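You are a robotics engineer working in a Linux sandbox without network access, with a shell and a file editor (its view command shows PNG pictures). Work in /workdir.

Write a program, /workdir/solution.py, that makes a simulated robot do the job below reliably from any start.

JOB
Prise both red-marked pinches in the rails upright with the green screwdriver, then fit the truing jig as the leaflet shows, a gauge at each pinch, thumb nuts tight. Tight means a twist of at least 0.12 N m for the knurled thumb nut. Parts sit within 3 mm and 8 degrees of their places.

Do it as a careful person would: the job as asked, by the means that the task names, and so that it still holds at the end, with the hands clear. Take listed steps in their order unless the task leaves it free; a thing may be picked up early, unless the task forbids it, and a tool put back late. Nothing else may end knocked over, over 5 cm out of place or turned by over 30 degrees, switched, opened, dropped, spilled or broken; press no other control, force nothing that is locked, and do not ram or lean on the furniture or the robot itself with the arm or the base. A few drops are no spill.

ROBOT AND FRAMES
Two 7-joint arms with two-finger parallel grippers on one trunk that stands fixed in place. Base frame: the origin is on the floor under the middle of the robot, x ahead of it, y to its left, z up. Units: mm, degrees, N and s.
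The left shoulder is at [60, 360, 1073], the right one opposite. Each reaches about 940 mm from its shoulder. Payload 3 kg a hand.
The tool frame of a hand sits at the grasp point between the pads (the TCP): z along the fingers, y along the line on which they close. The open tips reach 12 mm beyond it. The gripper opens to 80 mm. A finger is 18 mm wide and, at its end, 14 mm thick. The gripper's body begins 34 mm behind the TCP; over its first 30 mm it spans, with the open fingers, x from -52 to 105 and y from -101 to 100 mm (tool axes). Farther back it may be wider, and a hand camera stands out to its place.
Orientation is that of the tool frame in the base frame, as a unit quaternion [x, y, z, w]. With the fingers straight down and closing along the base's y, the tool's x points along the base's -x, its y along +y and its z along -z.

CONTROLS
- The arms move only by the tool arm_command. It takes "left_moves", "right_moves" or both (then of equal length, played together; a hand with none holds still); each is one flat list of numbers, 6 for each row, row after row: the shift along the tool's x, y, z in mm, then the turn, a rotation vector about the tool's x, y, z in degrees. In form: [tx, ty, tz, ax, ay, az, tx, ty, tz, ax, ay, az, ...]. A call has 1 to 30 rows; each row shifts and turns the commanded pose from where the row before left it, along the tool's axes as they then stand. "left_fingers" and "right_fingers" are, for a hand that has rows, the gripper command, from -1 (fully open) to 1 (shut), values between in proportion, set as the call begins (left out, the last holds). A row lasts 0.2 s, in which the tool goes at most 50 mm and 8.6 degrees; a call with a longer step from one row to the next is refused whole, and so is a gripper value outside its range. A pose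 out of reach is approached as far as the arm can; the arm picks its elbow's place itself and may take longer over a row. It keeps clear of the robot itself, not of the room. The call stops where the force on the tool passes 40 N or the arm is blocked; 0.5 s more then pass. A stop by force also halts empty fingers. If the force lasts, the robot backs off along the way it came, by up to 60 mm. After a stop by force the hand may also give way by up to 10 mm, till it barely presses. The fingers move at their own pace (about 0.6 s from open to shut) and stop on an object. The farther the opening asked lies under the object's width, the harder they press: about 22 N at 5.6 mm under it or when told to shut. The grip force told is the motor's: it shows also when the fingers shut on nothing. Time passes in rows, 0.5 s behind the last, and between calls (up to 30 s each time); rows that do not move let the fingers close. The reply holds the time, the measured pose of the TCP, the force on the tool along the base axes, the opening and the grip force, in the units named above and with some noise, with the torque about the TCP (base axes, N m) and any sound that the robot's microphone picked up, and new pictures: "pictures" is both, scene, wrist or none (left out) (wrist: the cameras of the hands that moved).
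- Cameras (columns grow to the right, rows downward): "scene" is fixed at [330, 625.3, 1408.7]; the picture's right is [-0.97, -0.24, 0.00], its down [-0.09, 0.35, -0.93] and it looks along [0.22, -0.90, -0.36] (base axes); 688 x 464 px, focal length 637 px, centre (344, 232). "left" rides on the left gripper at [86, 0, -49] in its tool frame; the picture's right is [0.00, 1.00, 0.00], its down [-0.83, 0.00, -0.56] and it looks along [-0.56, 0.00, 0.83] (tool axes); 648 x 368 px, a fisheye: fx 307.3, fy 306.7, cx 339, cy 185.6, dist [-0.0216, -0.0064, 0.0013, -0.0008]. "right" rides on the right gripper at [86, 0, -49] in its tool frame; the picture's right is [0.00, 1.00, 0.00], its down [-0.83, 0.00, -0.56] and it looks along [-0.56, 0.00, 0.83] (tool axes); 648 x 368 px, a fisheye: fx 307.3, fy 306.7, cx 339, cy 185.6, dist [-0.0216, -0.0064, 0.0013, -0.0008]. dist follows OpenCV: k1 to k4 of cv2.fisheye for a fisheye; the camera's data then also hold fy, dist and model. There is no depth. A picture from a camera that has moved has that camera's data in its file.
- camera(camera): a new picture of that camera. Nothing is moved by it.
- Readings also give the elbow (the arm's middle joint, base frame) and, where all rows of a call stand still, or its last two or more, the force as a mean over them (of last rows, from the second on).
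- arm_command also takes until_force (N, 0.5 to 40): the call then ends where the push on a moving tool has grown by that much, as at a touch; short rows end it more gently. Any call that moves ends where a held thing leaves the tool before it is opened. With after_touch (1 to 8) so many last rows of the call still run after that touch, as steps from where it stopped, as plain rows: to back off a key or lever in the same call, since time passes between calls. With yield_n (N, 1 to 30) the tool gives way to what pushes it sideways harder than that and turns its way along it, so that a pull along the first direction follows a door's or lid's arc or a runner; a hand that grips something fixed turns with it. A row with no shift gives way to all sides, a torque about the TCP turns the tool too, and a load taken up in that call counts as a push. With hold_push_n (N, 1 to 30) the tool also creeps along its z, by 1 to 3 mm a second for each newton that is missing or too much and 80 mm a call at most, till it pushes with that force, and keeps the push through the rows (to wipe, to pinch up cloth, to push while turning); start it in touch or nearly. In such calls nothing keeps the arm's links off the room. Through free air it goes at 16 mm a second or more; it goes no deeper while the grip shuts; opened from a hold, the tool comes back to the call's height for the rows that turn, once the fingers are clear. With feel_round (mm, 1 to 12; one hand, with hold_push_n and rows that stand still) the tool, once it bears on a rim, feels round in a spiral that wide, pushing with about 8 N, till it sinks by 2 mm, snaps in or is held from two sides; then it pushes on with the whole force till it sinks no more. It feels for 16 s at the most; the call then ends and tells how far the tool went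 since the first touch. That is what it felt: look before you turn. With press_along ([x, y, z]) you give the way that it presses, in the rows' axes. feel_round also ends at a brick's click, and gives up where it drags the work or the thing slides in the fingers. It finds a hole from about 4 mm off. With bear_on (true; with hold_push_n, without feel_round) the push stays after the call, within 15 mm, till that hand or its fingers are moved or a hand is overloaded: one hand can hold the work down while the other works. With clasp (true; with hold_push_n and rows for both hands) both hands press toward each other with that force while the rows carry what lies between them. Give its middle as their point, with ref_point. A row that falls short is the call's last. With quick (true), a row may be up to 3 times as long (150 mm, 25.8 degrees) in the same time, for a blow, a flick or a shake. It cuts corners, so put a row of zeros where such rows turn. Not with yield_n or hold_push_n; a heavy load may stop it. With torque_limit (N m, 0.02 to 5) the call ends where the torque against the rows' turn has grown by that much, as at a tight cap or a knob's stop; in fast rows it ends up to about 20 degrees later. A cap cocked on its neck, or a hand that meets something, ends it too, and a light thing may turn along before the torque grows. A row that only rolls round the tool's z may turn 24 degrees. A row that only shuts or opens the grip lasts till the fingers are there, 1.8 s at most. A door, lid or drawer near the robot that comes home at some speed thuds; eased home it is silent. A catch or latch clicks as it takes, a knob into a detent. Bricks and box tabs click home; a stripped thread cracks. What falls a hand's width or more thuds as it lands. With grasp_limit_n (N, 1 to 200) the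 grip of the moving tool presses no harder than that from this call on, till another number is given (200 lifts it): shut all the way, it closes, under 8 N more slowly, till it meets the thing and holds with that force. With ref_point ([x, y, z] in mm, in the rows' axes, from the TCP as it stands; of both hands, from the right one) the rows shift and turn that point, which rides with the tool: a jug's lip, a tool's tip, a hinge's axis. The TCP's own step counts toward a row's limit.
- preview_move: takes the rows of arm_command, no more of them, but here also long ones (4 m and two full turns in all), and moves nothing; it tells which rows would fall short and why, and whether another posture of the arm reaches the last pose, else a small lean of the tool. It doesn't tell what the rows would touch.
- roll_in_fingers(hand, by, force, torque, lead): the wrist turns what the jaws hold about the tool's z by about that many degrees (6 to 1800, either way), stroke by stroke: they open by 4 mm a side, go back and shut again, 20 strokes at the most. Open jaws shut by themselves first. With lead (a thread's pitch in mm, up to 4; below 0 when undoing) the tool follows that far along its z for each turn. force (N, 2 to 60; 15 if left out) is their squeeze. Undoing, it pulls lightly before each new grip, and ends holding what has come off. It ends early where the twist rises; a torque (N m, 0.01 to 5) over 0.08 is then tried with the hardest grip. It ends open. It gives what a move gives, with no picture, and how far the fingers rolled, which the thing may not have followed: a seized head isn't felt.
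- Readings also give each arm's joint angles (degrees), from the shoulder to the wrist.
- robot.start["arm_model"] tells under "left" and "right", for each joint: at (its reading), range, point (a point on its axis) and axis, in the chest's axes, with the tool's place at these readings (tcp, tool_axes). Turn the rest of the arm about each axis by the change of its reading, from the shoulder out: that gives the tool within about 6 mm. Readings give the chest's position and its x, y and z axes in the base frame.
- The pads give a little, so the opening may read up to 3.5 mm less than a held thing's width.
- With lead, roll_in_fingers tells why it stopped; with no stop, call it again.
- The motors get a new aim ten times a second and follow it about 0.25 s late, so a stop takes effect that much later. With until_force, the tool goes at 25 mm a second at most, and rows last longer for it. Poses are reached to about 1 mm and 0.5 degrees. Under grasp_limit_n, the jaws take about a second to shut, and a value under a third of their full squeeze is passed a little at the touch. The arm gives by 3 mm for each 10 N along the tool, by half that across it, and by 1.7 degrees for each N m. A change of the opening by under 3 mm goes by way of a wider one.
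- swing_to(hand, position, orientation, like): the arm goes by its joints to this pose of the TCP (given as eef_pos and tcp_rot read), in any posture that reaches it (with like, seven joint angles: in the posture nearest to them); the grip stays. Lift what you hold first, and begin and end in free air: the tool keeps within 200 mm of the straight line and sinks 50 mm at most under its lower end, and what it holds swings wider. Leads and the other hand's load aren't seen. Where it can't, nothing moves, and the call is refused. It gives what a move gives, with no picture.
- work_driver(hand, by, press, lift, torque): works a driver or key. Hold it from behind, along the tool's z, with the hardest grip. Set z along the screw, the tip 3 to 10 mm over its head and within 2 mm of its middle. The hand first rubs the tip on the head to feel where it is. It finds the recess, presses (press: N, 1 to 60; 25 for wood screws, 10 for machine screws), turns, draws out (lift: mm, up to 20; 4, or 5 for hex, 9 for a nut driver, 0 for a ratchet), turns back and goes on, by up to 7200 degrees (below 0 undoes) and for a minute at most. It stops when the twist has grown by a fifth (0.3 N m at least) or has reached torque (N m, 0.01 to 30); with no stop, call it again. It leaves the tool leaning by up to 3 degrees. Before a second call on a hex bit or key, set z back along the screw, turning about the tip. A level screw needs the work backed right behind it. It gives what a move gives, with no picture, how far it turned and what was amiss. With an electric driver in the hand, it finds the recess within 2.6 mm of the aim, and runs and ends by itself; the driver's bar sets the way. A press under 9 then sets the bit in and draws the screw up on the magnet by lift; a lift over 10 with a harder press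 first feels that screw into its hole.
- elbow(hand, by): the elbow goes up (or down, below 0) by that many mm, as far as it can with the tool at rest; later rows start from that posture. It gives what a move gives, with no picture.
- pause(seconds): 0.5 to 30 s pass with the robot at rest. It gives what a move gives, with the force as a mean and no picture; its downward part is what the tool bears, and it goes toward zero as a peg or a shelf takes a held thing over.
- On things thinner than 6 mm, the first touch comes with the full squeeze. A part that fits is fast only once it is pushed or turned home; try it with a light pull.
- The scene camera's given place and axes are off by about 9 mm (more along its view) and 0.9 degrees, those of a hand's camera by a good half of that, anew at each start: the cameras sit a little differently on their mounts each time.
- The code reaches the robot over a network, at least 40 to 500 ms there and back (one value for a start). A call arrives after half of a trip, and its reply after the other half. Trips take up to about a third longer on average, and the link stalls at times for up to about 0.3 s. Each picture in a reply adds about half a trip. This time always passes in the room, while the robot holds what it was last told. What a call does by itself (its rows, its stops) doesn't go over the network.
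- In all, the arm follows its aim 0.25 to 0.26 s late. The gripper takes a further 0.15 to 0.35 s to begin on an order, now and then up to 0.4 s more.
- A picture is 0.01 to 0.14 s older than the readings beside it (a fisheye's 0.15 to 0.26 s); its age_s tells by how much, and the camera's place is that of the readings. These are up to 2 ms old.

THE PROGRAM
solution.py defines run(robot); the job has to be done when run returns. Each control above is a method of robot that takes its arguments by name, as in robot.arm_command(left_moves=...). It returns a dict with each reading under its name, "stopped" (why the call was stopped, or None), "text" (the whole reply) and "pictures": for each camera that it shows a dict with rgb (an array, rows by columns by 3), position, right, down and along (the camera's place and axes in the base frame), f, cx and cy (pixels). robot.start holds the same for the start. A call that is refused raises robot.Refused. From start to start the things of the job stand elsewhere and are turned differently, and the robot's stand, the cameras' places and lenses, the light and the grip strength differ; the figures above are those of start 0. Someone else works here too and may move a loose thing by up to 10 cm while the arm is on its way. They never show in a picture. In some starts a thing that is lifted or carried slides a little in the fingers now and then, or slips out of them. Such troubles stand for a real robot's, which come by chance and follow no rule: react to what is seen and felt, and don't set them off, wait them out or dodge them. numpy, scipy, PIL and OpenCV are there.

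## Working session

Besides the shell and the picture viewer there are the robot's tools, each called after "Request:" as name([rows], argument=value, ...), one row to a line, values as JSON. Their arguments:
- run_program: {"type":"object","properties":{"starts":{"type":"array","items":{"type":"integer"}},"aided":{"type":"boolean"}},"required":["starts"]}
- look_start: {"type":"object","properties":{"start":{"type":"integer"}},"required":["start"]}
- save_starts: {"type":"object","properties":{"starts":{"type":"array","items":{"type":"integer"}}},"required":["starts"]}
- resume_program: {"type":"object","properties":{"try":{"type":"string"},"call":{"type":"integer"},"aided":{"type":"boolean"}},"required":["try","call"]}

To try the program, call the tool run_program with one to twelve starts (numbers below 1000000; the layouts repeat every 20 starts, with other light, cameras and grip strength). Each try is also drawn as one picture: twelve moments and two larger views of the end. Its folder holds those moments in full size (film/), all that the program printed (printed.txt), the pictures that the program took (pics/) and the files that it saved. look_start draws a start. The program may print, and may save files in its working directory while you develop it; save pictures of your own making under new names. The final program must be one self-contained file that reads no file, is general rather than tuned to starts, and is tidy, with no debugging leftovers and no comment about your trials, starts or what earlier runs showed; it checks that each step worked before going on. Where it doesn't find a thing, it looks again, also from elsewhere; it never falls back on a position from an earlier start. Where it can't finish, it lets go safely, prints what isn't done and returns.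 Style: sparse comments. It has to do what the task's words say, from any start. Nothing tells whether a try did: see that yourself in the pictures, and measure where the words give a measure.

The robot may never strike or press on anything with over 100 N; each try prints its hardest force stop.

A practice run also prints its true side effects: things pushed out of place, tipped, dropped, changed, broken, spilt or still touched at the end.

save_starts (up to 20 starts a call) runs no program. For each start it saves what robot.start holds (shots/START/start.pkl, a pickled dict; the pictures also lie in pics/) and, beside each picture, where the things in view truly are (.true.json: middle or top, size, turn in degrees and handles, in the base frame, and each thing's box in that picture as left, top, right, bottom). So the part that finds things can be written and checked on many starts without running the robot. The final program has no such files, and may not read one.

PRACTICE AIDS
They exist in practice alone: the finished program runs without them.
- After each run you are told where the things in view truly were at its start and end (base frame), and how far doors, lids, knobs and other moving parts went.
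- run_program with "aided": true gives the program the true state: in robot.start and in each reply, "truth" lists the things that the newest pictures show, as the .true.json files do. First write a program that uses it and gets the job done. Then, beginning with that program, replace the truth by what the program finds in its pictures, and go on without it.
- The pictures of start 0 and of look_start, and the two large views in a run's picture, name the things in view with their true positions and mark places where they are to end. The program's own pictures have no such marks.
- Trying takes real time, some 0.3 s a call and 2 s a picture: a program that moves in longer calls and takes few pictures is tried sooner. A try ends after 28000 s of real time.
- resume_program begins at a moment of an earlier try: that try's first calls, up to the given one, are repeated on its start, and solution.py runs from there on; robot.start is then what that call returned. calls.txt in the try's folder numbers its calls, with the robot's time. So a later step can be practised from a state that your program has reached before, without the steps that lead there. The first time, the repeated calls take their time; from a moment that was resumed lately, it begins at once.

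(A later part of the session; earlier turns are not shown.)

```bash
cd /workdir; cat src/h_site.py src/i_bench.py
```

```text
# ---------------------------------------------------------------- the work place

def plate_points():
    boxes = [([-45, -140, MAT], [45, 140, 0]), ([-10, -132, 0], [10, 132, 3]), ([-5, -132, 0], [5, 132, RAIL_TOP]),
             ([-18.5, PINCH - 21, 0], [-6, PINCH + 21, 17]), ([6, -PINCH - 21, 0], [18.5, 21 - PINCH, 17])]
    stud = np.vstack([drum_points(5.7, 0, 27), drum_points(4, 27, STUD_TOP)])
    screws = [drum_points(4, 0, 1) + p for p in grid([-33, 33], [-128, 128], [0])]
    return np.vstack([box_points(*b, 2.5) for b in boxes] + [stud + p for p in STUDS] + screws)


def board_points():
    pegs = [(5, -63, y) for y in (-49, -16.3, 16.3, 49)] + [(r, x, y) for r, x in ((5, -20.5), (3, 22)) for y in (-35, 35)]
    return np.vstack([box_points(BOARD * [-1, -1, 0], BOARD, 2.5)] +
                     [drum_points(r, 0, 6) + [x, y, BOARD[2]] for r, x, y in pegs])


def tray_points():
    x, y, z = TRAY
    return np.vstack([box_points(*b, 3) * [s, s, 1] for s in (-1, 1)
                      for b in (([x, -y, 0], [x + 8, y, z]), ([-x, y, 0], [x, y + 8, z]))])


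def leaflet_points():
    sheet = leaflet_sheet(steps(0, 328, 6), steps(-211, 211, 6))
    back = [grid(steps(0, 200, 6), steps(-211, 211, 6), [6]), grid([200], steps(-211, 211, 8), steps(0, 260, 8))]
    return np.vstack([sheet] + back)


def stand_points():
    return np.vstack([box_points([-30, -30, 0], [30, 30, 6], 2.5), box_points(POST * [-1, -1, 0], POST, 3)])


CLOUDS = {'plate': plate_points(), 'board': board_points(), 'tray': tray_points(),
          'leaflet': leaflet_points(), 'stand': stand_points(), 'driver': DRIVER.cloud}
SHAPES = {'plate': plate_shape(), 'board': board_shape(), 'tray': tray_shape(),
          'leaflet': leaflet_shape(), 'stand': stand_shape()}
STOWED = Pose([0, 0, 8])


class Site:
    """What is known of the bench: the poses of its fixed things, and the parts."""

    def __init__(self):
        self.fixed, self.parts, self.suspects = {}, [], []

    @property
    def plate(self):
        return self.fixed['plate']

    @property
    def floor(self):
        return self.plate.p[2] + MAT

    def points(self, without=None):
        clouds = [pose(CLOUDS[name]) for name, pose in self.fixed.items()]
        return np.vstack(clouds + [part.points() for part in self.parts if part is not without])

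    def level(self, points):
        """The height of the flat support under the points."""
        on = lambda name, half: (np.abs(self.fixed[name].local(points)[..., :2]) < half).all(-1)
        return self.floor - MAT * on('plate', [45, 140]) + BOARD[2] * on('board', BOARD[:2])

    def worth(self, shot, points):
        """The worth of a view, unless the plate, the board or the stand hides the points or comes close to it."""
        worth = shot.worth(points)
        for name, half in (('plate', [45, 140, 8]), ('board', BOARD + 8 * Z), ('stand', POST)):
            a, b = self.fixed[name].local(points), self.fixed[name].local(shot.eye.p)
            t = (np.outer([-1, 1], half)[:, None] - a) / (b - a + 1e-9)
            enters, leaves = t.min(0).max(1), t.max(0).min(1)
            worth[(0 < enters) & (enters < leaves)] *= 0.1
        return worth

    def misfit(self, part):
        """How far the part's body would reach into its support, or hover over everything."""
        inner = part.pose(part.kind.body * (1 - 2 / part.kind.half))
        others = Space(self.points(part), 0, 0).within(part.pose.p - 50, part.pose.p + 50).points
        gap = min((part.points()[:, 2] - self.level(part.points())).min(), cKDTree(others).query(part.points())[0].min())
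        return max(0, (self.level(inner) - inner[:, 2]).max(), gap - 2)

    def spots(self, step, inset=8):
        """Places all over the supports, where a part might lie."""
        x, y = TRAY[:2] - inset
        P = self.fixed['tray'](grid(steps(-x, x, step), steps(-y, y, step), [0]))
        behind = self.fixed['leaflet'].local(P)
        P = P[(behind[:, 0] < 0) | (np.abs(behind[:, 1]) > 210)]
        P[:, 2] = self.level(P)
        return P


# ---------------------------------------------------------------- finding the parts

def best_views(site, shots, point, count, size=15):
    worths = np.array([site.worth(shot, point[None])[0] * shot.shows(point + size * spokes(4)).all() for shot in shots])
    return [shots[i] for i in np.argsort(-worths)[:count] if worths[i] > 0]


def votes(site, shots, places, measure):
    """The mean of measure(shot, places) over the shots, each by its worth."""
    total, weight = np.zeros(len(places)), np.full(len(places), 0.2)
    for shot in shots:
        worth = site.worth(shot, places)
        seen = worth > 0.1
        if seen.any():
            total[seen] += worth[seen] * measure(shot, places[seen])
            weight[seen] += worth[seen]
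    return total / weight


def peaks(places, values, least, apart, count):
    order = np.argsort(-values)[:(values > least).sum()]
    while len(order) and count:
        yield places[order[0]]
        order, count = order[np.linalg.norm(places[order, :2] - places[order[0], :2], axis=1) > apart], count - 1


def colour_votes(site, shots, places, colour):
    patch = 6 * np.vstack([spokes(6), [0, 0, 0]])
    share = lambda shot, P: sample(shot.colour(colour), shot.project(P[:, None] + patch)).mean(1) / 255
    return votes(site, shots, places, share)


def ring_votes(site, shots, places, turns):
    probe = Shape()
    for radius, up, count in ((10, 1, 12), (6, 1, 8), (10, -1, 12), (6, -1, 8)):
        probe.circle(radius, 4 * up, up, count)
        probe.face('black', spokes(2) * 8 + 4 * up * Z, Z * up)
    return np.max([votes(site, shots, places, lambda shot, P: probe.score(P, np.tile(R, (len(P), 1, 1)), [shot], 1))
                   for R in turns], 0)


def blob_middle(places, values, start, radius):
    for _ in range(5):
        near = np.linalg.norm(places[:, :2] - start[:2], axis=1) < radius
        start = np.average(places[near], 0, values[near] ** 2 + 1e-9)
    return start


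def tilts(angle, count, sweep=360):
    return [turn(Z, a) @ turn(X, angle) for a in np.arange(count) * sweep / count]


def leans(angle):
    return [turn(axis, angle) for axis in spokes(8)]


def rests(kind, on_board):
    """The ways in which a part can lie on a flat support: its turns, and the height of its middle."""
    if kind.round:
        return [(tilts(0, 1), kind.half[2]), (tilts(90, 12, 180), kind.half[0])]
    if kind is BRIDGE:
        return [(tilts(0, 18, 180), kind.half[2]), (tilts(90, 18, 180), kind.half[1])]
    upright = tilts(0, 18, 180)
    return [(upright, 20), (tilts(90, 30), 8), (tilts(180, 18, 180), 7)] + ([(upright, 7)] if on_board else [])


def fit_part(site, kind, near, shots, reach=6):
    """The part of this kind that best explains what the shots show near the point."""
    places = near + grid(steps(-reach, reach, 3), steps(-reach, reach, 3), [0])
    places[:, 2] = site.level(places)

    def best(places, turns, spread, tries):
        score, pose = kind.shape.search(places, np.array(turns), shots, spread, tries)
        return Part(kind, pose, score - 0.04 * min(8, site.misfit(Part(kind, pose))))

    resting = max((best(places + Z * height, turns, [1.5, 1.5, 0, 0, 0, 5], 2)
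                   for turns, height in rests(kind, places[:, 2].max() > site.plate.p[2] + 1)), key=lambda part: part.margin)
    turns = tilts(20, 6) + tilts(40, 10) + tilts(65, 12) if kind.round else [R @ resting.pose.R for R in leans(25)]
    leaning = best(np.vstack([places + Z * (kind.half[2] + z) for z in (3, 8, 13, 18)]), [resting.pose.R] + turns, [1.5, 1.5, 2, 6, 6, 5], 3)
    return leaning if leaning.margin > resting.margin + (0.05 if kind.round else 0.12) else resting


def clash(a, b):
    near = b.pose.local(a.pose(a.kind.cloud * 0.6))
    return box_distance(near, -0.7 * b.kind.half, 0.7 * b.kind.half).min() < 0


def find_parts(site, shots, wanted, spots, on_edge=False):
    """Adds the parts that the shots show over the spots, as far as their kinds are wanted and not complete."""
    short = lambda kind: kind in wanted and sum(part.kind is kind for part in site.parts) < kind.count

    def follow_up(places, values, least, kinds, sure=0.02):
        for peak in peaks(places, values, least, 12, 25):
            if any(np.linalg.norm((part.points() - peak)[:, :2], axis=1).min() < 7 for part in site.parts):
                continue
            for kind in kinds:
                middle = peak if kind is SPACER else blob_middle(places, values, peak, kind.half[0] + 4)
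                views = best_views(site, shots, middle, 3, kind.half[0])
                part = short(kind) and len(views) > 1 and fit_part(site, kind, middle, views)
                if part and part.margin > -0.15 and not any(clash(part, other) for other in site.parts):
                    (site.parts if part.margin > sure else site.suspects).append(part)
                    if part.margin > sure:
                        break

    places = np.vstack([spots[::2] + 9 * Z, spots[::2] + 22 * Z])
    for colour, least, kinds in (('red', 0.3, (BRIDGE, ROLLER)), ('brass', 0.5, (GAUGE, NUT))):
        if any(map(short, kinds)):
            follow_up(places, colour_votes(site, shots, places, colour), least, kinds)
    if short(SPACER):
        follow_up(spots + 4 * Z, ring_votes(site, shots, spots + 4 * Z, tilts(0, 1)), 0.18, [SPACER])
    if short(SPACER) and on_edge:
        follow_up(spots + 10 * Z, ring_votes(site, shots, spots + 10 * Z, tilts(90, 6, 180)), 0.22, [SPACER], 0.15)


# ---------------------------------------------------------------- getting about and looking

# For the left arm: the point on the plate to aim at, the hand's yaw, pitch and roll, and the distance.
CALIBRATION_VIEWS = [(30, 80, 30, -10, 0, 200), (-60, 120, 0, 10, -25, 260), (-60, -80, -60, -10, -25, 230),
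                     (-60, 0, -150, -20, 0, 200), (-30, 120, -150, 45, 0, 230), (-60, -120, -200, 34, 25, 230)]


def view_turn(ray, yaw):
    """The hand's turn at this yaw that has the camera look against the ray, if there is one."""
    forward, aside, up = ray @ turn(Z, yaw)
    pitch = 26 + math.degrees(math.atan2(forward, up))
    return hand_turn(yaw, min(pitch, 40)) if abs(aside) < 0.55 and -55 < pitch < 57 else None


class Bench(Site):
    def __init__(self, robot):
        super().__init__()
        self.arms = self.left, self.right = Arm(robot, 'left'), Arm(robot, 'right')
        self.surveyed, self.last_seen = False, {}
        self.dismissed, self.failed, self.used_spots = [], [], []

    def forget(self, part):
        self.parts.remove(part)
        if part.margin > 0.02:
            self.last_seen[part.kind] = part.pose.p

    def failures(self, tool):
        """How often the hand has failed at about this pose."""
        return sum(np.linalg.norm(tool([20 * X, 20 * Y]) - past([20 * X, 20 * Y])) < 8 for past in self.failed)

    def visits(self, spots):
        """How often a part has lately been laid down near the spots."""
        return sum(np.linalg.norm((spots - used)[..., :2], axis=-1) < 20 for used in self.used_spots[-3:])

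    def other(self, arm):
        return self.right if arm is self.left else self.left

    def space(self, arm=None, without=None):
        """The obstacles, with the hand that isn't the given arm's. Till the survey is over, all stay well above."""
        points = [self.points(without)] + ([self.other(arm).points()] if arm else [])
        return Space(np.vstack(points), self.floor + (0 if self.surveyed else 45), self.plate.p[1] + WALL)

    def routes(self, arm, goal):
        """Clear ways to the goal: straight up, across, perhaps nearer to the robot, and straight down."""
        space, ends = self.space(arm), (arm.tool, goal)
        lowest, farthest = min(end.p[2] for end in ends), max(end.p[0] for end in ends)
        for rise, pull in sorted(grid([0, 30, 60, 100, 150, 210, 280, 340], [0, 90, 180]), key=sum):
            raised = [end.shifted(Z * max(0, lowest + rise - end.p[2])) for end in ends]
            stops = [raised[0], *[end.shifted(X * min(0, farthest - pull - end.p[0])) for end in raised], raised[1]]
            path = [pose for a, b in zip(stops, stops[1:]) for pose in arm.between(a, b, 20, 8)]
            if all(arm.strain(pose) < 1.15 and arm.gap(space, pose, 14) >= 14 for pose in path[::-1]):
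                stops = [b for a, b in zip([ends[0]] + stops, stops + [goal]) if not np.allclose(a([X, Y]), b([X, Y]))]
                if arm.manages(space, arm.through(stops)):
                    yield stops

    def go(self, arm, goal):
        arm.raise_elbow()
        for stops in itertools.islice(self.routes(arm, goal), 5):
            if not stops or arm.reaches(stops):
                stopped = stops and arm.follow(stops, still=3, step=30 if arm.load else 45)
                return not stopped and np.linalg.norm(arm.tool.p - goal.p) < 12
        note('no route', arm.side, goal.p - self.plate.p, arm.split(goal)[0][3:], round(arm.strain(goal), 2))
        return False

    def park(self, arm):
        if np.linalg.norm(arm.tool.p - arm.rest.p) > 20 and not self.go(arm, arm.rest):
            arm.follow([arm.tool.shifted(Z * max(0, arm.rest.p[2] - arm.tool.p[2])), arm.rest], step=20)

    def use(self, arm):
        self.park(self.other(arm))
        return arm

    def nearer_arm(self, point):
        return self.left if point[1] > 60 else self.right

    def look(self, arm, point, taken=(), slants=(28,), distances=(150, 200), without=None):
        """A picture of the point, from another side than those taken, or None."""
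        space, blockers, now = self.space(arm), self.space(arm, without), arm.split(arm.tool)[0][6]
        options = []
        for rank, slant in enumerate(slants):
            for ray in [turn(Z, a) @ turn(Y, slant) @ Z for a in range(0, 360, 30 if slant else 360)]:
                cost = rank + 6 * (1 - blockers.line_gap(point + 20 * ray, point + distances[0] * ray, 14) / 14)
                cost += sum(6 * ramp(unit(shot.eye.p - point) @ ray, 0.65, 0.95) for shot in taken)
                for yaw, distance in grid(now + np.arange(-180, 180, 30), distances):
                    R = view_turn(ray, yaw)
                    if R is not None:
                        tool = Pose(point + distance * ray - R @ LENS, R)
                        options.append((cost + distance / 50 + arm.effort(tool), tool))
        tools = (tool for _, tool in sorted(options, key=lambda option: option[0]))
        free = (tool for tool in tools if arm.strain(tool) < 0.95 and arm.gap(space, tool, 15, 80) >= 15)
        for tool in itertools.islice(free, 6):
            if self.go(arm, tool):
                return arm.shoot()

    def looks(self, arm, point, count, taken=(), **how):
        shots = list(taken)
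        for _ in range(count):
            shots += filter(None, [self.look(arm, point, shots, **how)])
        return shots

    def overview(self):
        """Finds the plate, the leaflet and the stand roughly, from high above."""
        for x, y, pitch in ((370, 0, 15), (400, 120, 0), (300, -120, 25)):
            shots = []
            for arm, side in ((self.right, -260), (self.left, 130)):
                self.other(arm).follow([self.other(arm).rest] if arm is self.left or y else [self.left.tool])
                arm.follow([Pose([arm.shoulder[0] + x, side + y, arm.rest.p[2]], hand_turn(0, pitch))], still=3)
                shots.append(arm.shoot())
            places = grid(steps(300, 750, 15), steps(-300, 250, 15), arm.rest.p[2] - steps(250, 410, 40))
            scores = [self.locate('plate', places, yaw_turns(steps(-30, 30, 15)), shots, 15)]
            on_mat = lambda xs, ys: self.plate(grid(xs, ys, [MAT]))
            turns = self.plate.R @ yaw_turns(steps(-20, 20, 5))
            scores.append(self.locate('leaflet', on_mat(steps(50, 230, 8), steps(-150, 150, 12)), turns, shots))
            scores.append(self.locate('stand', on_mat(steps(-140, 300, 8), steps(-350, 320, 8)), turns[4:5], shots))
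            note('overview', np.round(scores, 2), self.plate.p)
            if min(scores) > -0.15:
                self.fixed['driver'] = self.fixed['stand'] @ STOWED
                return shots
        raise Trouble('the plate, the leaflet and the screwdriver were not all found')

    def locate(self, name, places, turns, shots, height_doubt=0):
        score, self.fixed[name] = SHAPES[name].search(places, turns, shots, [6, 6, height_doubt, 0, 0, 4])
        return score

    def relocate(self, name, shots, doubt):
        pose = Pose([*self.fixed[name].p[:2], self.floor], self.fixed[name].R)
        score, self.fixed[name] = SHAPES[name].refine(pose, shots, [doubt, doubt, 0, 0, 0, doubt / 3])
        return score

    def calibrate(self, arm, shots):
        """Adds views of the plate to the shots, and fits the plate and the cameras to them."""
        for attempt in range(3):
            for x, y, yaw, pitch, roll, distance in CALIBRATION_VIEWS:
                R = turn(Z, (yaw + 15 * attempt) * arm.sign) @ turn(X, roll * arm.sign) @ hand_turn(0, pitch)
                tool = Pose(self.plate([x, y * arm.sign, 0]) - R @ (GAZE * distance + LENS), R)
                if arm.gap(self.space(arm), tool, 20) >= 20 and self.go(arm, tool):
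                    shots.append(arm.shoot())
            stripes, good = calibrate([shot for shot in shots if shot.arm is arm or shot.arm.mount.any()], self.plate)
            note('calibrate', arm.side, good, stripes.p, heading(stripes.R[:, 0]), arm.mount)
            if good:
                self.fixed['plate'] = stripes.shifted(-0.8 * Z)
                return balance_colours(arm, shots, self.plate)
        raise Trouble('the %s camera could not be calibrated on the plate' % arm.side)

    def sweep(self, arms, spots, **how):
        """Pictures from above of all the spots that are nearer to one of these arms."""
        shots = []
        for arm in arms:
            left = [spot for spot in spots if self.nearer_arm(spot) is arm]
            while left:
                spot = left.pop(np.argmin(np.linalg.norm(np.array(left) - arm.tool.p, axis=1)))
                shots += self.looks(self.use(arm), spot, 1, **{'slants': (0, 20), 'distances': (210, 260), **how})
        return shots

    def survey(self):
        """Finds the fixed things exactly, and the parts."""
        shots = self.overview()
        self.calibrate(self.left, shots)
        on_mat = lambda xs, ys: self.plate(grid(xs, ys, [MAT]))
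        self.locate('tray', on_mat(steps(0, 160, 5), steps(-100, 60, 5)), self.plate.R[None], shots[1:])
        self.locate('board', on_mat(steps(-80, 220, 10), steps(-300, 250, 10)),
                    self.plate.R @ yaw_turns(steps(-20, 20, 10)), shots[:2])
        views = self.looks(self.left, self.fixed['stand'](110 * Z), 3, slants=(40,), distances=(230, 280))
        scores = [self.relocate('stand', views, 5), self.relocate('leaflet', shots[1:], 5)]
        self.fixed['driver'] = self.fixed['stand'] @ STOWED
        shots += self.sweep([self.left], self.spots(125, 40))
        self.calibrate(self.use(self.right), shots)
        shots += self.sweep([self.right], self.spots(125, 40))
        scores += [self.relocate('stand', views, 1), self.relocate('leaflet', shots, 2), self.relocate('tray', shots, 3),
                   self.relocate('board', best_views(self, shots, self.fixed['board'](BOARD[2] * Z), 5, 70), 5)]
        self.fixed['driver'], self.surveyed = self.fixed['stand'] @ STOWED, True
        note('fixed', np.round(scores, 2), {n: (self.plate.local(p.p), round(heading(p.R[:, 0]), 1)) for n, p in self.fixed.items()})
        find_parts(self, shots, KINDS, self.spots(2.2))
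        report(self, shots)

    def inspect(self, arm, part):
        """Looks at a part closely and renews its pose; forgets it if it isn't there."""
        plain = slope(part.pose.R[:, 2]) < 3 and part.margin > 0.1
        shots = self.looks(self.use(arm), part.pose.p, 2 if plain else 3, without=part)
        if len(shots) < 2:
            return True
        seen = fit_part(self, part.kind, part.pose.p, shots)
        score, pose = part.kind.shape.refine(part.pose, shots, [1, 1, 1, 2, 2, 2])
        if score > seen.score + 0.15:
            seen = Part(part.kind, pose, score)
        note('inspect', part.kind.name, arm.side, self.plate.local(seen.pose.p), round(slope(seen.pose.R[:, 2])), round(seen.score, 2), check(seen, shots))
        if seen.margin < 0.04 * part.misses - 0.02 or any(clash(seen, other) for other in self.parts if other is not part):
            note('  forget', keep(shots, 'forget', part.pose))
            self.forget(part)
            return False
        part.steady = part.steady + 1 if np.linalg.norm(seen.pose.p - part.pose.p) < 3 else 0
        part.pose, part.score = seen.pose, seen.score
        return True

    def follow_suspects(self, kind):
        """Looks closely at the likeliest of the doubtful finds; tells whether one was a part."""
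        suspects = sorted((part for part in self.suspects if part.kind is kind), key=lambda part: -part.margin)
        self.suspects = [part for part in self.suspects if part.kind is not kind]
        fresh = lambda part: not any(clash(part, other) for other in self.parts + self.dismissed)
        for part in itertools.islice(filter(fresh, suspects), 4):
            self.parts.append(part)
            if self.inspect(self.nearer_arm(part.pose.p), part):
                return True
            self.dismissed.append(part)
        return False

    def search(self, kind):
        """Looks for a missing part: first round where it was last seen, if it was, then everywhere."""
        count, around = len(self.parts), self.last_seen.pop(kind, None)
        near = lambda P, limit: P if limit > 500 else P[np.linalg.norm((P - around)[:, :2], axis=1) < limit]
        if around is None and self.follow_suspects(kind):
            return
        for radius, slant in [(0, 25), (130, 0)] * (around is not None) + [(1000, 0), (1000, 25)]:
            if radius:
                shots = self.sweep(self.arms, near(self.spots(90 if radius < 200 else 110, 20), radius), slants=(slant, 20))
            else:
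                shots = self.looks(self.use(self.nearer_arm(around)), around, 3, distances=(210, 260))
            find_parts(self, shots, [kind], near(self.spots(2.2), radius + 110), True)
            note('search', kind.name, radius, len(shots), [(self.plate.local(p.pose.p), round(p.score, 2)) for p in self.parts[count:] + self.suspects], keep(shots, 'search', self.plate))
            if len(self.parts) > count or self.follow_suspects(kind):
                return
        raise Trouble('a %s was not found' % kind.name)
```

```bash
cd /workdir; cat src/j_grasp.py src/k_parts.py
```

```text
# ---------------------------------------------------------------- planning grasps

PITCHES = np.arange(-40, 63)
Grasp = collections.namedtuple('Grasp', 'cost arm tool width opening direct')


def up_of(kind, R):
    """The part's axis; only a gauge has an upper and a lower side."""
    return R[:, 2] if kind is GAUGE or R[2, 2] >= 0 else -R[:, 2]


def set_down_costs(kind, up):
    """For each of PITCHES, how badly a hand would lay down a part whose axis is up in the tool frame."""
    level = np.sin(np.radians(PITCHES)) * up[0] - np.cos(np.radians(PITCHES)) * up[2]
    tilt = np.degrees(np.arccos(np.clip(level if kind is GAUGE else np.abs(level), -1, 1)))
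    steep = np.maximum(0, np.maximum(PITCHES - 45, -26 - PITCHES))
    if kind is GAUGE:
        return 8 * (tilt > 4) + tilt / 30 + steep / 8 + np.abs(PITCHES) / 100
    return 8 * (tilt > 45) + tilt / 15 + steep / 3 + np.abs(PITCHES) / 100


def closings(part):
    """The lines on which the fingers can close: direction, width, whether it suits fitting, and play across it."""
    R, (x, y, z) = part.pose.R, part.kind.half
    if part.kind.round:
        first = unit(np.cross(Z, R[:, 2])) if slope(R[:, 2]) > 1 else Y
        lines = [(turn(R[:, 2], a) @ first, 2 * x, True, 5) for a in range(0, 180, 15)] + [(R[:, 2], 2 * z, False, 5)]
    else:
        lines = [(R[:, 1], 2 * y, True, x / 2), (R[:, 0], 2 * x, False, 4)]
        lines += [(R[:, 2], 2 * z, False, 10)] * (part.kind is BRIDGE)
    return [(s * line, *rest) for line, *rest in lines for s in (1, -1) if abs(line[2]) < 0.55]


def attitudes(part):
    """The hand's turns for picking the part, each with its cost, the width, the play and whether it can be fitted so."""
    up = up_of(part.kind, part.pose.R)
    for y, width, proper, play in closings(part):
        z = unit(y * y[2] - Z)
        level = np.c_[np.cross(y, z), y, z]
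        square = -math.degrees(math.atan2(up @ level[:, 0], -up @ z))
        for pitch in [square] * (-30 < square < 50) + [0, -10, 10, -20, 20, -28, 30, 40, 48]:
            R = level @ turn(Y, pitch)
            direct = proper and -up @ R[:, 2] > 0.9995 and slope(up) < 13
            cost = slope(R[:, 2]) / 40 + (0 if direct else 4 + set_down_costs(part.kind, up @ R).min()) + 3 * (width > 60)
            yield cost, R, width, play, direct


def placings(kind, place):
    """The poses in which a part is right at its place, as a hand might bring it."""
    yaws = [0, 180] + [a + b for a in (0, 180) for b in (-30, -15, 15, 30)] * kind.round
    return [place @ Pose([0, 0, 0], turn(Z, yaw)) for yaw in yaws]


def finger_places(bench, close, part, R, width, play, centred):
    """Where the fingers fit round the part at this turn of the hand: cost, pose and opening, the best first."""
    deepest = np.clip(14.2 - (part.kind.body @ part.pose.R.T @ R[:, 2]).max(), 5, 9.5)
    places = []
    for aside in (0, 0.5, -0.5, 1, -1):
        for depth, spare in grid([11.5, *np.arange(deepest, 11.4)], [6, 12]):
            tool, opening = Pose(part.pose.p - R @ [aside * play, 0, depth], R), min(80, width + spare)
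            gap = close.finger_gap(tool, finger_boxes(opening, width))
            if gap > 0.6:
                cost = 1.5 * abs(aside) + 0.5 * (depth - deepest) + 1.5 * max(0, depth - 9.5) + 1.5 * max(0, 4 - gap)
                cost += 1.5 * (spare < 12) + 4 * (centred and aside != 0) + 4 * bench.failures(tool)
                places.append((cost, tool, opening))
            elif spare == 6:
                break
        if places and min(place[0] for place in places) < 0.75:
            break
    return sorted(places, key=lambda place: place[0])


def plan_grasp(bench, part, place=None):
    """The best way to pick the part, if possible such that it can go straight to the place."""
    middle, centred = part.pose.p, part.kind is NUT
    space = bench.space(without=part)
    close = space.within(middle - 50 - part.kind.half[0], middle + 50 + part.kind.half[0])
    options, best = [], Grasp(30, *[None] * 5)
    for arm in bench.arms:
        reaches = place is not None and arm.strain(Pose(place.p + 40 * Z, hand_turn(-45 * arm.sign))) < 0.8
        for cost, R, width, play, direct in attitudes(part):
            tool = Pose(middle - 8 * R[:, 2], R)
            if arm.strain(tool) < 0.95:
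                options.append((cost + arm.effort(tool) + 4 * (direct and not reaches), arm, R, width, play, direct and reaches))
    for cost, arm, R, width, play, direct in sorted(options, key=lambda option: option[0]):
        if cost > best.cost:
            break
        for extra, tool, opening in finger_places(bench, close, part, R, width, play, centred and direct)[:2]:
            room = cost + extra < best.cost and space.gap(tool, BODY, 12)
            total = cost + extra + (12 - room) / 5
            if room > 3 and total < best.cost and arm.gap(space, tool.shifted(-42 * R[:, 2]), 6, opening) >= 6:
                best = Grasp(total, arm, tool, width, opening, direct and not (centred and abs(tool.local(middle)[0]) > 1))
    return best if best.arm else None


def slides(bench, part):
    """The shifts along which the part can be drawn over its support, those that end with most room first."""
    P, middle = part.points(), part.pose.p
    points = bench.space(without=part).within(middle - 250, middle + 250).points
    base = bench.level(middle)
    low = cKDTree(points[(points[:, 2] > base + 2.5) & (points[:, 2] < P[:, 2].max()), :2].tolist() + [[0, 0]])
    tall = cKDTree(points[points[:, 2] > base + 50, :2].tolist() + [[0, 0]])
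    outline = cv2.convexHull(np.float32(P[:, :2]))[:, 0]
    outline = np.vstack(np.linspace(outline, np.roll(outline, 1, 0), 8))
    room = lambda shift: low.query(outline + shift[:2])[0].min()
    least, options = min(2.0, room(np.zeros(3)) - 0.3), []
    for direction in spokes(36):
        for length in range(3, 85, 3):
            shift = length * direction
            if room(shift) < least or length > 12 and room(shift) < 1.2 or bench.level(middle + shift) != base:
                break
            if length > 15 and length % 12 == 0:
                ends = np.sort(low.query(middle[:2] + shift[:2] + spokes(12)[:, :2] * (part.kind.half[0] + 10))[0].reshape(2, 6).min(0))
                gain = min(room(shift), 25) + min(ends[-1], 15) + min(tall.query((middle + shift)[:2])[0], 130) / 8
                options.append((length / 12 - gain + 12 * bench.visits(middle + shift), shift))
    return [shift for _, shift in sorted(options, key=lambda option: option[0])]


def plan_drag(bench, part):
    """An arm, the pose of its shut fingertips on top of the part, and the shift that draws the part into the open."""
    space, P = bench.space(without=part), part.points()
    close, tips = space.within(part.pose.p - 150, part.pose.p + 150), finger_boxes(0)
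    top = P[P[:, 2] > P[:, 2].max() - 1].mean(0)
    touches = []
    for arm, (yaw, pitch) in itertools.product(bench.arms, grid(range(0, 360, 15), [0, 15, -15, 30])):
        R = hand_turn(yaw, pitch)
        for offset in np.vstack([[0, 0, 0], 5 * spokes(8)]):
            tool = Pose(top + offset - R @ [9 * np.sign(R[2, 0] * -1) * (pitch != 0), 0, 12], R)
            if arm.strain(tool) < 0.9:
                cost = arm.effort(tool) + abs(pitch) / 10 + offset.any() + 4 * bench.failures(tool)
                touches.append((cost, arm, tool))
    touches = (touch for touch in sorted(touches, key=lambda touch: touch[0]) if close.gap(touch[2], tips, 2) > 1.5)
    touches = list(itertools.islice((touch for touch in touches if touch[1].gap(space, touch[2], 2, 0) > 1.5), 25))
    for shift in slides(bench, part)[:25]:
        for _, arm, tool in touches:
            if all(close.gap(tool.shifted(shift * t), tips, 2) > 1 for t in steps(1, 0, 0.15)) and arm.gap(space, tool.shifted(shift), 2, 0) > 1:
                return arm, tool, shift
    return None


def free_spots(bench, kind):
    """Places for laying a part down, each with a cost that falls with the room round it."""
    spots, points = bench.spots(12, 20), bench.points()
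    feet = bench.level(spots[:, None] + spokes(8) * (kind.half[0] + 4))
    spots, room = spots[np.ptp(feet, axis=1) < 1], []
    spots = spots[np.argsort(spots[:, 2])]
    for level in np.unique(spots[:, 2]):
        higher = cKDTree(points[(points[:, 2] > level + 2) & (points[:, 2] < level + 70), :2])
        room.extend(higher.query(spots[spots[:, 2] == level, :2])[0] - kind.half[0])
    room, (x, y, _) = np.array(room), bench.plate.local(spots).T
    cost = np.maximum(0, 35 - room) / 6 + np.hypot(x + 80, y) / 100 + 2 * (spots[:, 2] > bench.floor + 1)
    cost += np.maximum(0, 130 - cKDTree(points[points[:, 2] > bench.floor + 65, :2]).query(spots[:, :2])[0]) / 15
    cost += 1.5 * bench.visits(spots)
    free = (room > 4) & ((np.abs(x) > 55) | (np.abs(y) > 100))
    return spots[free], cost[free]


def plan_set_down(bench, arm):
    """Hand poses that lay the held part down in a free place, as level as can be; the best come first."""
    kind, held = arm.load.kind, arm.load.pose
    space, costs = bench.space(arm), set_down_costs(kind, held.R[:, 2])
    pitches = list(peaks(np.c_[PITCHES, 0 * PITCHES], -costs, -99, 7, 8))
    spots, spot_costs = free_spots(bench, kind)
    options = []
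    for level in np.unique(spots[:, 2]):
        on = spots[:, 2] == level
        for spot in peaks(spots[on], -spot_costs[on], -99, 30, 12):
            for (pitch, _), yaw in itertools.product(pitches, range(0, 360, 45)):
                R = hand_turn(yaw, pitch)
                tool = Pose(spot - R @ held.p - Z * (kind.cloud @ (R @ held.R)[2]).min(), R)
                cost = costs[pitch - PITCHES[0]] + spot_costs[(spots == spot).all(1)][0] + arm.effort(tool)
                options.append((cost, tool))
    for _, tool in sorted(options, key=lambda option: option[0]):
        if arm.strain(tool) < 0.9 and space.gap(tool, BODY, 3) >= 3:
            if space.finger_gap(tool.shifted(0.7 * Z), finger_boxes(min(80, arm.opening + 14), arm.opening)) > 2.5:
                yield tool


# ---------------------------------------------------------------- handling the parts

def pick(bench, part, grasp):
    """Grips and lifts the part; tells whether the hand has it."""
    arm, kind, tool = bench.use(grasp.arm), part.kind, grasp.tool
    back = lambda distance: tool.shifted(-distance * tool.R[:, 2])
    arm.grip(grasp.opening)
    if bench.go(arm, back(50)):
        score, pose = kind.shape.refine(part.pose, [arm.shoot()], [1, 1, 0, 0, 0, 1], (1, 1, 0, 0, 0))
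        note('  hover', round(score, 2), pose.p - part.pose.p)
        if (score < part.score - 0.3 or np.linalg.norm(pose.p - part.pose.p) > 2.5) and part.steady < 2:
            return False
        arm.settle(back(16 - tool.local(part.points())[:, 2].min()))
        arm.probe(tool, 5)
        short = (tool.p - arm.tool.p) @ tool.R[:, 2]
        if short < 2.5 and -4.5 < arm.grip(0) - grasp.width < 1.5:
            arm.load = Part(kind, gripped_pose(part, arm.tool), part.score)
            arm.load.width = arm.opening
            bench.parts.remove(part)
            if part.threaded:
                unscrew(arm)
            arm.follow([arm.tool.shifted(45 * Z)], step=8)
            note('  picked', round(short, 1), arm.opening, arm.load.pose.p)
            return True
        note('  pick failed', round(short, 1), arm.opening)
        arm.grip(grasp.opening)
        arm.follow([back(50)], step=10)
    bench.failed.append(tool)
    return False


def gripped_pose(part, tool):
    """The part's pose in the tool frame, once the pads have squared it."""
    held, up = tool.inverse() @ part.pose, up_of(part.kind, part.pose.R) @ tool.R
    if abs(up[1]) > 0.7:
        up, along = Y * np.sign(up[1]), unit(held.R[:, 0] * [1, 0, 1] + 1e-6 * X)
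    else:
        up = unit(up * [1, 0, 1])
        along = Y if not part.kind.round and abs(held.R[1, 0]) > 0.7 else np.cross(Y, up)
    return Pose(held.p * [1, 0, 1], np.c_[along, np.cross(up, along), up])


def drag(bench, part):
    """Draws a part that the fingers can't get round into the open, under their tips; tells whether there was a way."""
    plan = plan_drag(bench, part)
    note('  drag', plan and (plan[0].side, plan[0].split(plan[1])[0][3:], plan[1].p - part.pose.p, plan[2]))
    if plan:
        arm, tool, shift = plan
        bench.use(arm).grip(0)
        bench.failed.append(tool)
        if bench.go(arm, tool.shifted(35 * Z)):
            arm.settle(tool.shifted(6 * Z))
            if arm.probe(tool.shifted(-4 * Z), 3):
                arm.press(6, -Z, [STILL] * 3 + arm.rows(arm.between(arm.tool, arm.tool.shifted(shift), 3)[:24]) + [STILL] * 3)
                note('  dragged', arm.tool.p - tool.p, arm.read('contact_force'), arm.reading['stopped'])
                part.pose = part.pose.shifted((arm.tool.p - tool.p) * [1, 1, 0])
                part.steady = part.misses = 0
                bench.used_spots.append(part.pose.p)
            arm.follow([arm.tool.shifted(35 * Z)], step=8)
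        arm.grip(50)
    return bool(plan)


def still_held(arm):
    return abs(arm.opening - arm.load.width) < 2


def measure_load(bench, arm, surely):
    """Sees whether the held part has slid in the fingers; if so, the other hand's camera helps to find where to."""
    shots, kind, axes = [arm.shoot()], arm.load.kind, arm.tool.R
    score, pose = kind.shape.refine(arm.held, shots, [1.5, 0, 0, 0, 0, 0], (2, 1, 0, 0, 0), 40, axes)
    note('  load', round(score, 2), arm.held.local(pose.p), check(Part(kind, arm.held), shots))
    if surely or score < kind.least - 0.25 or np.linalg.norm(pose.p - arm.held.p) > 2:
        shots += bench.looks(bench.other(arm), arm.held.p, 2, shots, slants=(55, 68), distances=(170, 220))[1:]
        bench.park(bench.other(arm))
        score, pose = max((kind.shape.refine(arm.held, shots, [d, 0.3, d, 0, 3 * d, 0], axes=axes) for d in (1, 3)), key=lambda fit: fit[0])
        note('  load*', len(shots), round(score, 2), arm.held.local(pose.p), round(slope(pose.R[:, 2]), 1), check(Part(kind, pose), shots), keep(shots, 'load', arm.held))
        if len(shots) > 1 and score > kind.least - 0.2:
            arm.load.pose = arm.tool.inverse() @ pose


def release(bench, arm, spare=10):
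    part, arm.load = Part(arm.load.kind, arm.held), None
    bench.parts.append(part)
    arm.grip(max(arm.opening, min(80, arm.opening + spare)))
    arm.follow([arm.tool.shifted(45 * Z)], step=12)
    return part


def set_down(bench, arm):
    """Lays the held part in a free place, from where it can be picked well."""
    if arm.opening < 3:
        bench.last_seen[arm.load.kind], arm.load = arm.held.p, None
        note('  lost it')
        return
    for tool in itertools.islice(plan_set_down(bench, arm), 6):
        if bench.go(arm, tool.shifted(25 * Z)):
            arm.probe(tool.shifted(-1.5 * Z), 3)
            note('  set down', bench.plate.local(arm.held.p), round(slope(arm.tool.R[:, 2])), round(slope(arm.held.R[:, 2])), arm.tool.p - tool.p)
            bench.used_spots.append(release(bench, arm, 14).pose.p)
            return
        if arm.opening < 3:
            return set_down(bench, arm)
    raise Trouble('there was no free place for the %s' % arm.load.kind.name)


def seat(bench, arm, place):
    """Lowers the held part onto its stud or into the groove; tells whether it went home."""
    kind, space = arm.load.kind, bench.space(arm)
    rim = bench.plate.p[2] + (RAIL_TOP if kind is GAUGE else STUD_TOP)
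    entry = rim - (place.p[2] + kind.cloud[:, 2].min())
    enough = entry - 2 if kind is NUT else 2.0

    def cost(pose):
        tool = arm.holding_at(pose.shifted(2.5 * Z))
        fingers = space.finger_gap(tool, finger_boxes(arm.opening + 10, arm.opening))
        return arm.effort(tool) + 2 * max(0, 4 - fingers) + max(0, 12 - space.gap(tool.shifted(12 * Z), BODY, 12))

    target = min(placings(kind, place), key=cost)
    above = lambda height: arm.holding_at(target.shifted(height * Z))
    height = lambda: arm.held.p[2] - place.p[2]
    for attempt in range(3):
        if not bench.go(arm, above(entry + 16)) or not still_held(arm):
            return False
        measure_load(bench, arm, attempt > 0)
        if slope(arm.load.pose.R[:, 2]) > 12:
            return False
        arm.settle(above(entry + 3), 0.4)
        arm.probe(above(-1.5))
        note('  down', round(height(), 1), 'of', round(entry, 1), (arm.held.p - place.p)[:2])
        for _ in range(3):
            before = height()
            if before < enough or not still_held(arm):
                break
            arm.press(8, -Z, [STILL] * 10, feel_round=2 + attempt)
            if enough < height() < before - 1.5:
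                arm.probe(arm.tool.shifted(-Z * (height() + 1.5)))
            note('  feel', round(height(), 1), (arm.held.p - place.p)[:2])
            if height() > before - 1.5:
                break
        if still_held(arm) and height() < enough and np.linalg.norm((arm.held.p - place.p)[:2]) < 5:
            return True
        arm.follow([arm.tool.shifted(Z * (entry + 16 - height()))], step=8)
    return False


def twist(arm):
    """Turns the nut a little further with the hardest grip, and gives the torque that this took."""
    tool, torque = arm.tool, 0.0
    arm.grip(0)
    before = arm.read('wrist_torque')[2]
    for _ in range(4):
        arm.command([np.r_[0, 0, 0, 0, 0, 1]] * 4 + [STILL] * 3)
        torque = max(torque, arm.read('wrist_torque')[2] - before)
        note('  twist', round(before, 2), round(arm.read('wrist_torque')[2], 2), arm.read('finger_force'))
        if torque > TIGHT:
            break
    arm.grip(34)
    arm.follow([tool])
    return torque


def tighten(arm, place):
    """Runs the nut down; tells whether it came tight."""
    for _ in range(9):
        before = arm.held.p[2]
        arm.reading = arm.robot.roll_in_fingers(hand=arm.side, by=1800, lead=PITCH, torque=TIGHT, force=22)
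        note('  roll', arm.held.p - place.p, arm.reading['stopped'], arm.reading.get('fingers rolled'))
        if (arm.reading['stopped'] or before - arm.held.p[2] < 0.6) and twist(arm) > 0.8 * TIGHT:
            return True
    return False


def unscrew(arm):
    for _ in range(5):
        arm.reading = arm.robot.roll_in_fingers(hand=arm.side, by=-1800, lead=-PITCH, force=30)
        note('  unscrew', arm.held.p, arm.opening, arm.reading['stopped'])
        if still_held(arm):
            return
    arm.grip(0)


def sits(bench, arm, part, place):
    """Looks whether the part sits at its place, and renews its pose."""
    kind = part.kind
    shots = bench.looks(arm, place.p, 2, without=part, slants=(35,))
    places = place.p + np.outer(steps(-2, 45, 1), Z)
    score, pose = kind.shape.search(places, place.R[None], shots, [0.6, 0.6, 1, 1.5, 1.5, 1], 1, 1)
    if kind is GAUGE:
        score, pose = kind.shape.refine(part.pose, shots, [1, 2, 1, 1, 1, 1])
    part.pose, part.score = pose, score
    note('  sits', kind.name, round(score, 2), place.local(pose.p), round(slope(pose.R[:, 2]), 1), check(part, shots))
    return score > kind.least - 0.15 and np.linalg.norm(pose.p - place.p) < 2.5 and slope(pose.R[:, 2]) < 7


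def in_the_way(bench, kind, place):
    """The loose parts where the hand must work to fit a part."""
    low, high = ([-26, -34, -11], [26, 34, 50]) if kind is GAUGE else ([-24, -44, -60], [24, 44, 60])
    inside = lambda P: ((P > low) & (P < high)).all(1).any()
    return [part for part in bench.parts if not part.fitted and inside(place.local(part.points()))]


def make_room(bench, part):
    """Draws a part into the open, or takes away a neighbour that hems it in."""
    distance = lambda other: np.linalg.norm(other.pose.p - part.pose.p)
    neighbours = sorted((p for p in bench.parts if p is not part and not p.fitted and distance(p) < 60), key=distance)
    if not drag(bench, part):
        for neighbour in neighbours:
            if plan_grasp(bench, neighbour):
                return move(bench, neighbour)
        bench.failed.clear()


def move(bench, part, place=None):
    """Picks the part and brings it to the place if it can, else to a free one; tells whether it is fitted."""
    if not bench.inspect(bench.nearer_arm(part.pose.p), part):
        return False
    grasp = plan_grasp(bench, part, place)
    if not grasp or part.misses > 3 and not part.threaded:
        note('  no grasp', keep([], 'site', part.pose))
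        make_room(bench, part)
        return False
    note('  grasp', grasp.arm.side, round(grasp.cost, 1), grasp.arm.split(grasp.tool)[0][3:], grasp.tool.local(part.pose.p), grasp.opening, grasp.direct)
    arm = grasp.arm
    if not pick(bench, part, grasp):
        part.misses += 1
        return False
    if not (grasp.direct and still_held(arm) and seat(bench, arm, place)):
        set_down(bench, arm)
        return False
    tight = part.kind is not NUT or tighten(arm, place)
    part = release(bench, arm, 0 if part.kind is NUT else 10)
    part.threaded = part.kind is NUT
    part.fitted = sits(bench, arm, part, place) and tight
    return part.fitted


def fit(bench, kind, place):
    for _ in range(20):
        blockers = sorted(in_the_way(bench, kind, place), key=lambda part: part.kind is kind)
        loose = [part for part in bench.parts if part.kind is kind and not part.fitted]
        if len(blockers) > 1 or blockers and blockers[0].kind is not kind:
            move(bench, blockers[0])
        elif not loose:
            bench.search(kind)
        elif move(bench, min(blockers or loose, key=lambda part: np.linalg.norm(part.pose.p - place.p)), place):
            return
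    raise Trouble('a %s could not be fitted' % kind.name)


def assembly(plate):
    """The leaflet's steps after the prising: each part's kind and place."""
    order = [(GAUGE, Pose([0, y, RAIL_TOP + 7], turn(Z, 90))) for y in (PINCH, -PINCH)]
    height = 0.0
    for kind in (SPACER, ROLLER, SPACER, BRIDGE, NUT):
        order += [(kind, Pose(p + Z * (height + kind.half[2]))) for p in ([0 * X] if kind is BRIDGE else STUDS)]
        height += 2 * kind.half[2]
    return [(kind, plate @ place) for kind, place in order]
```

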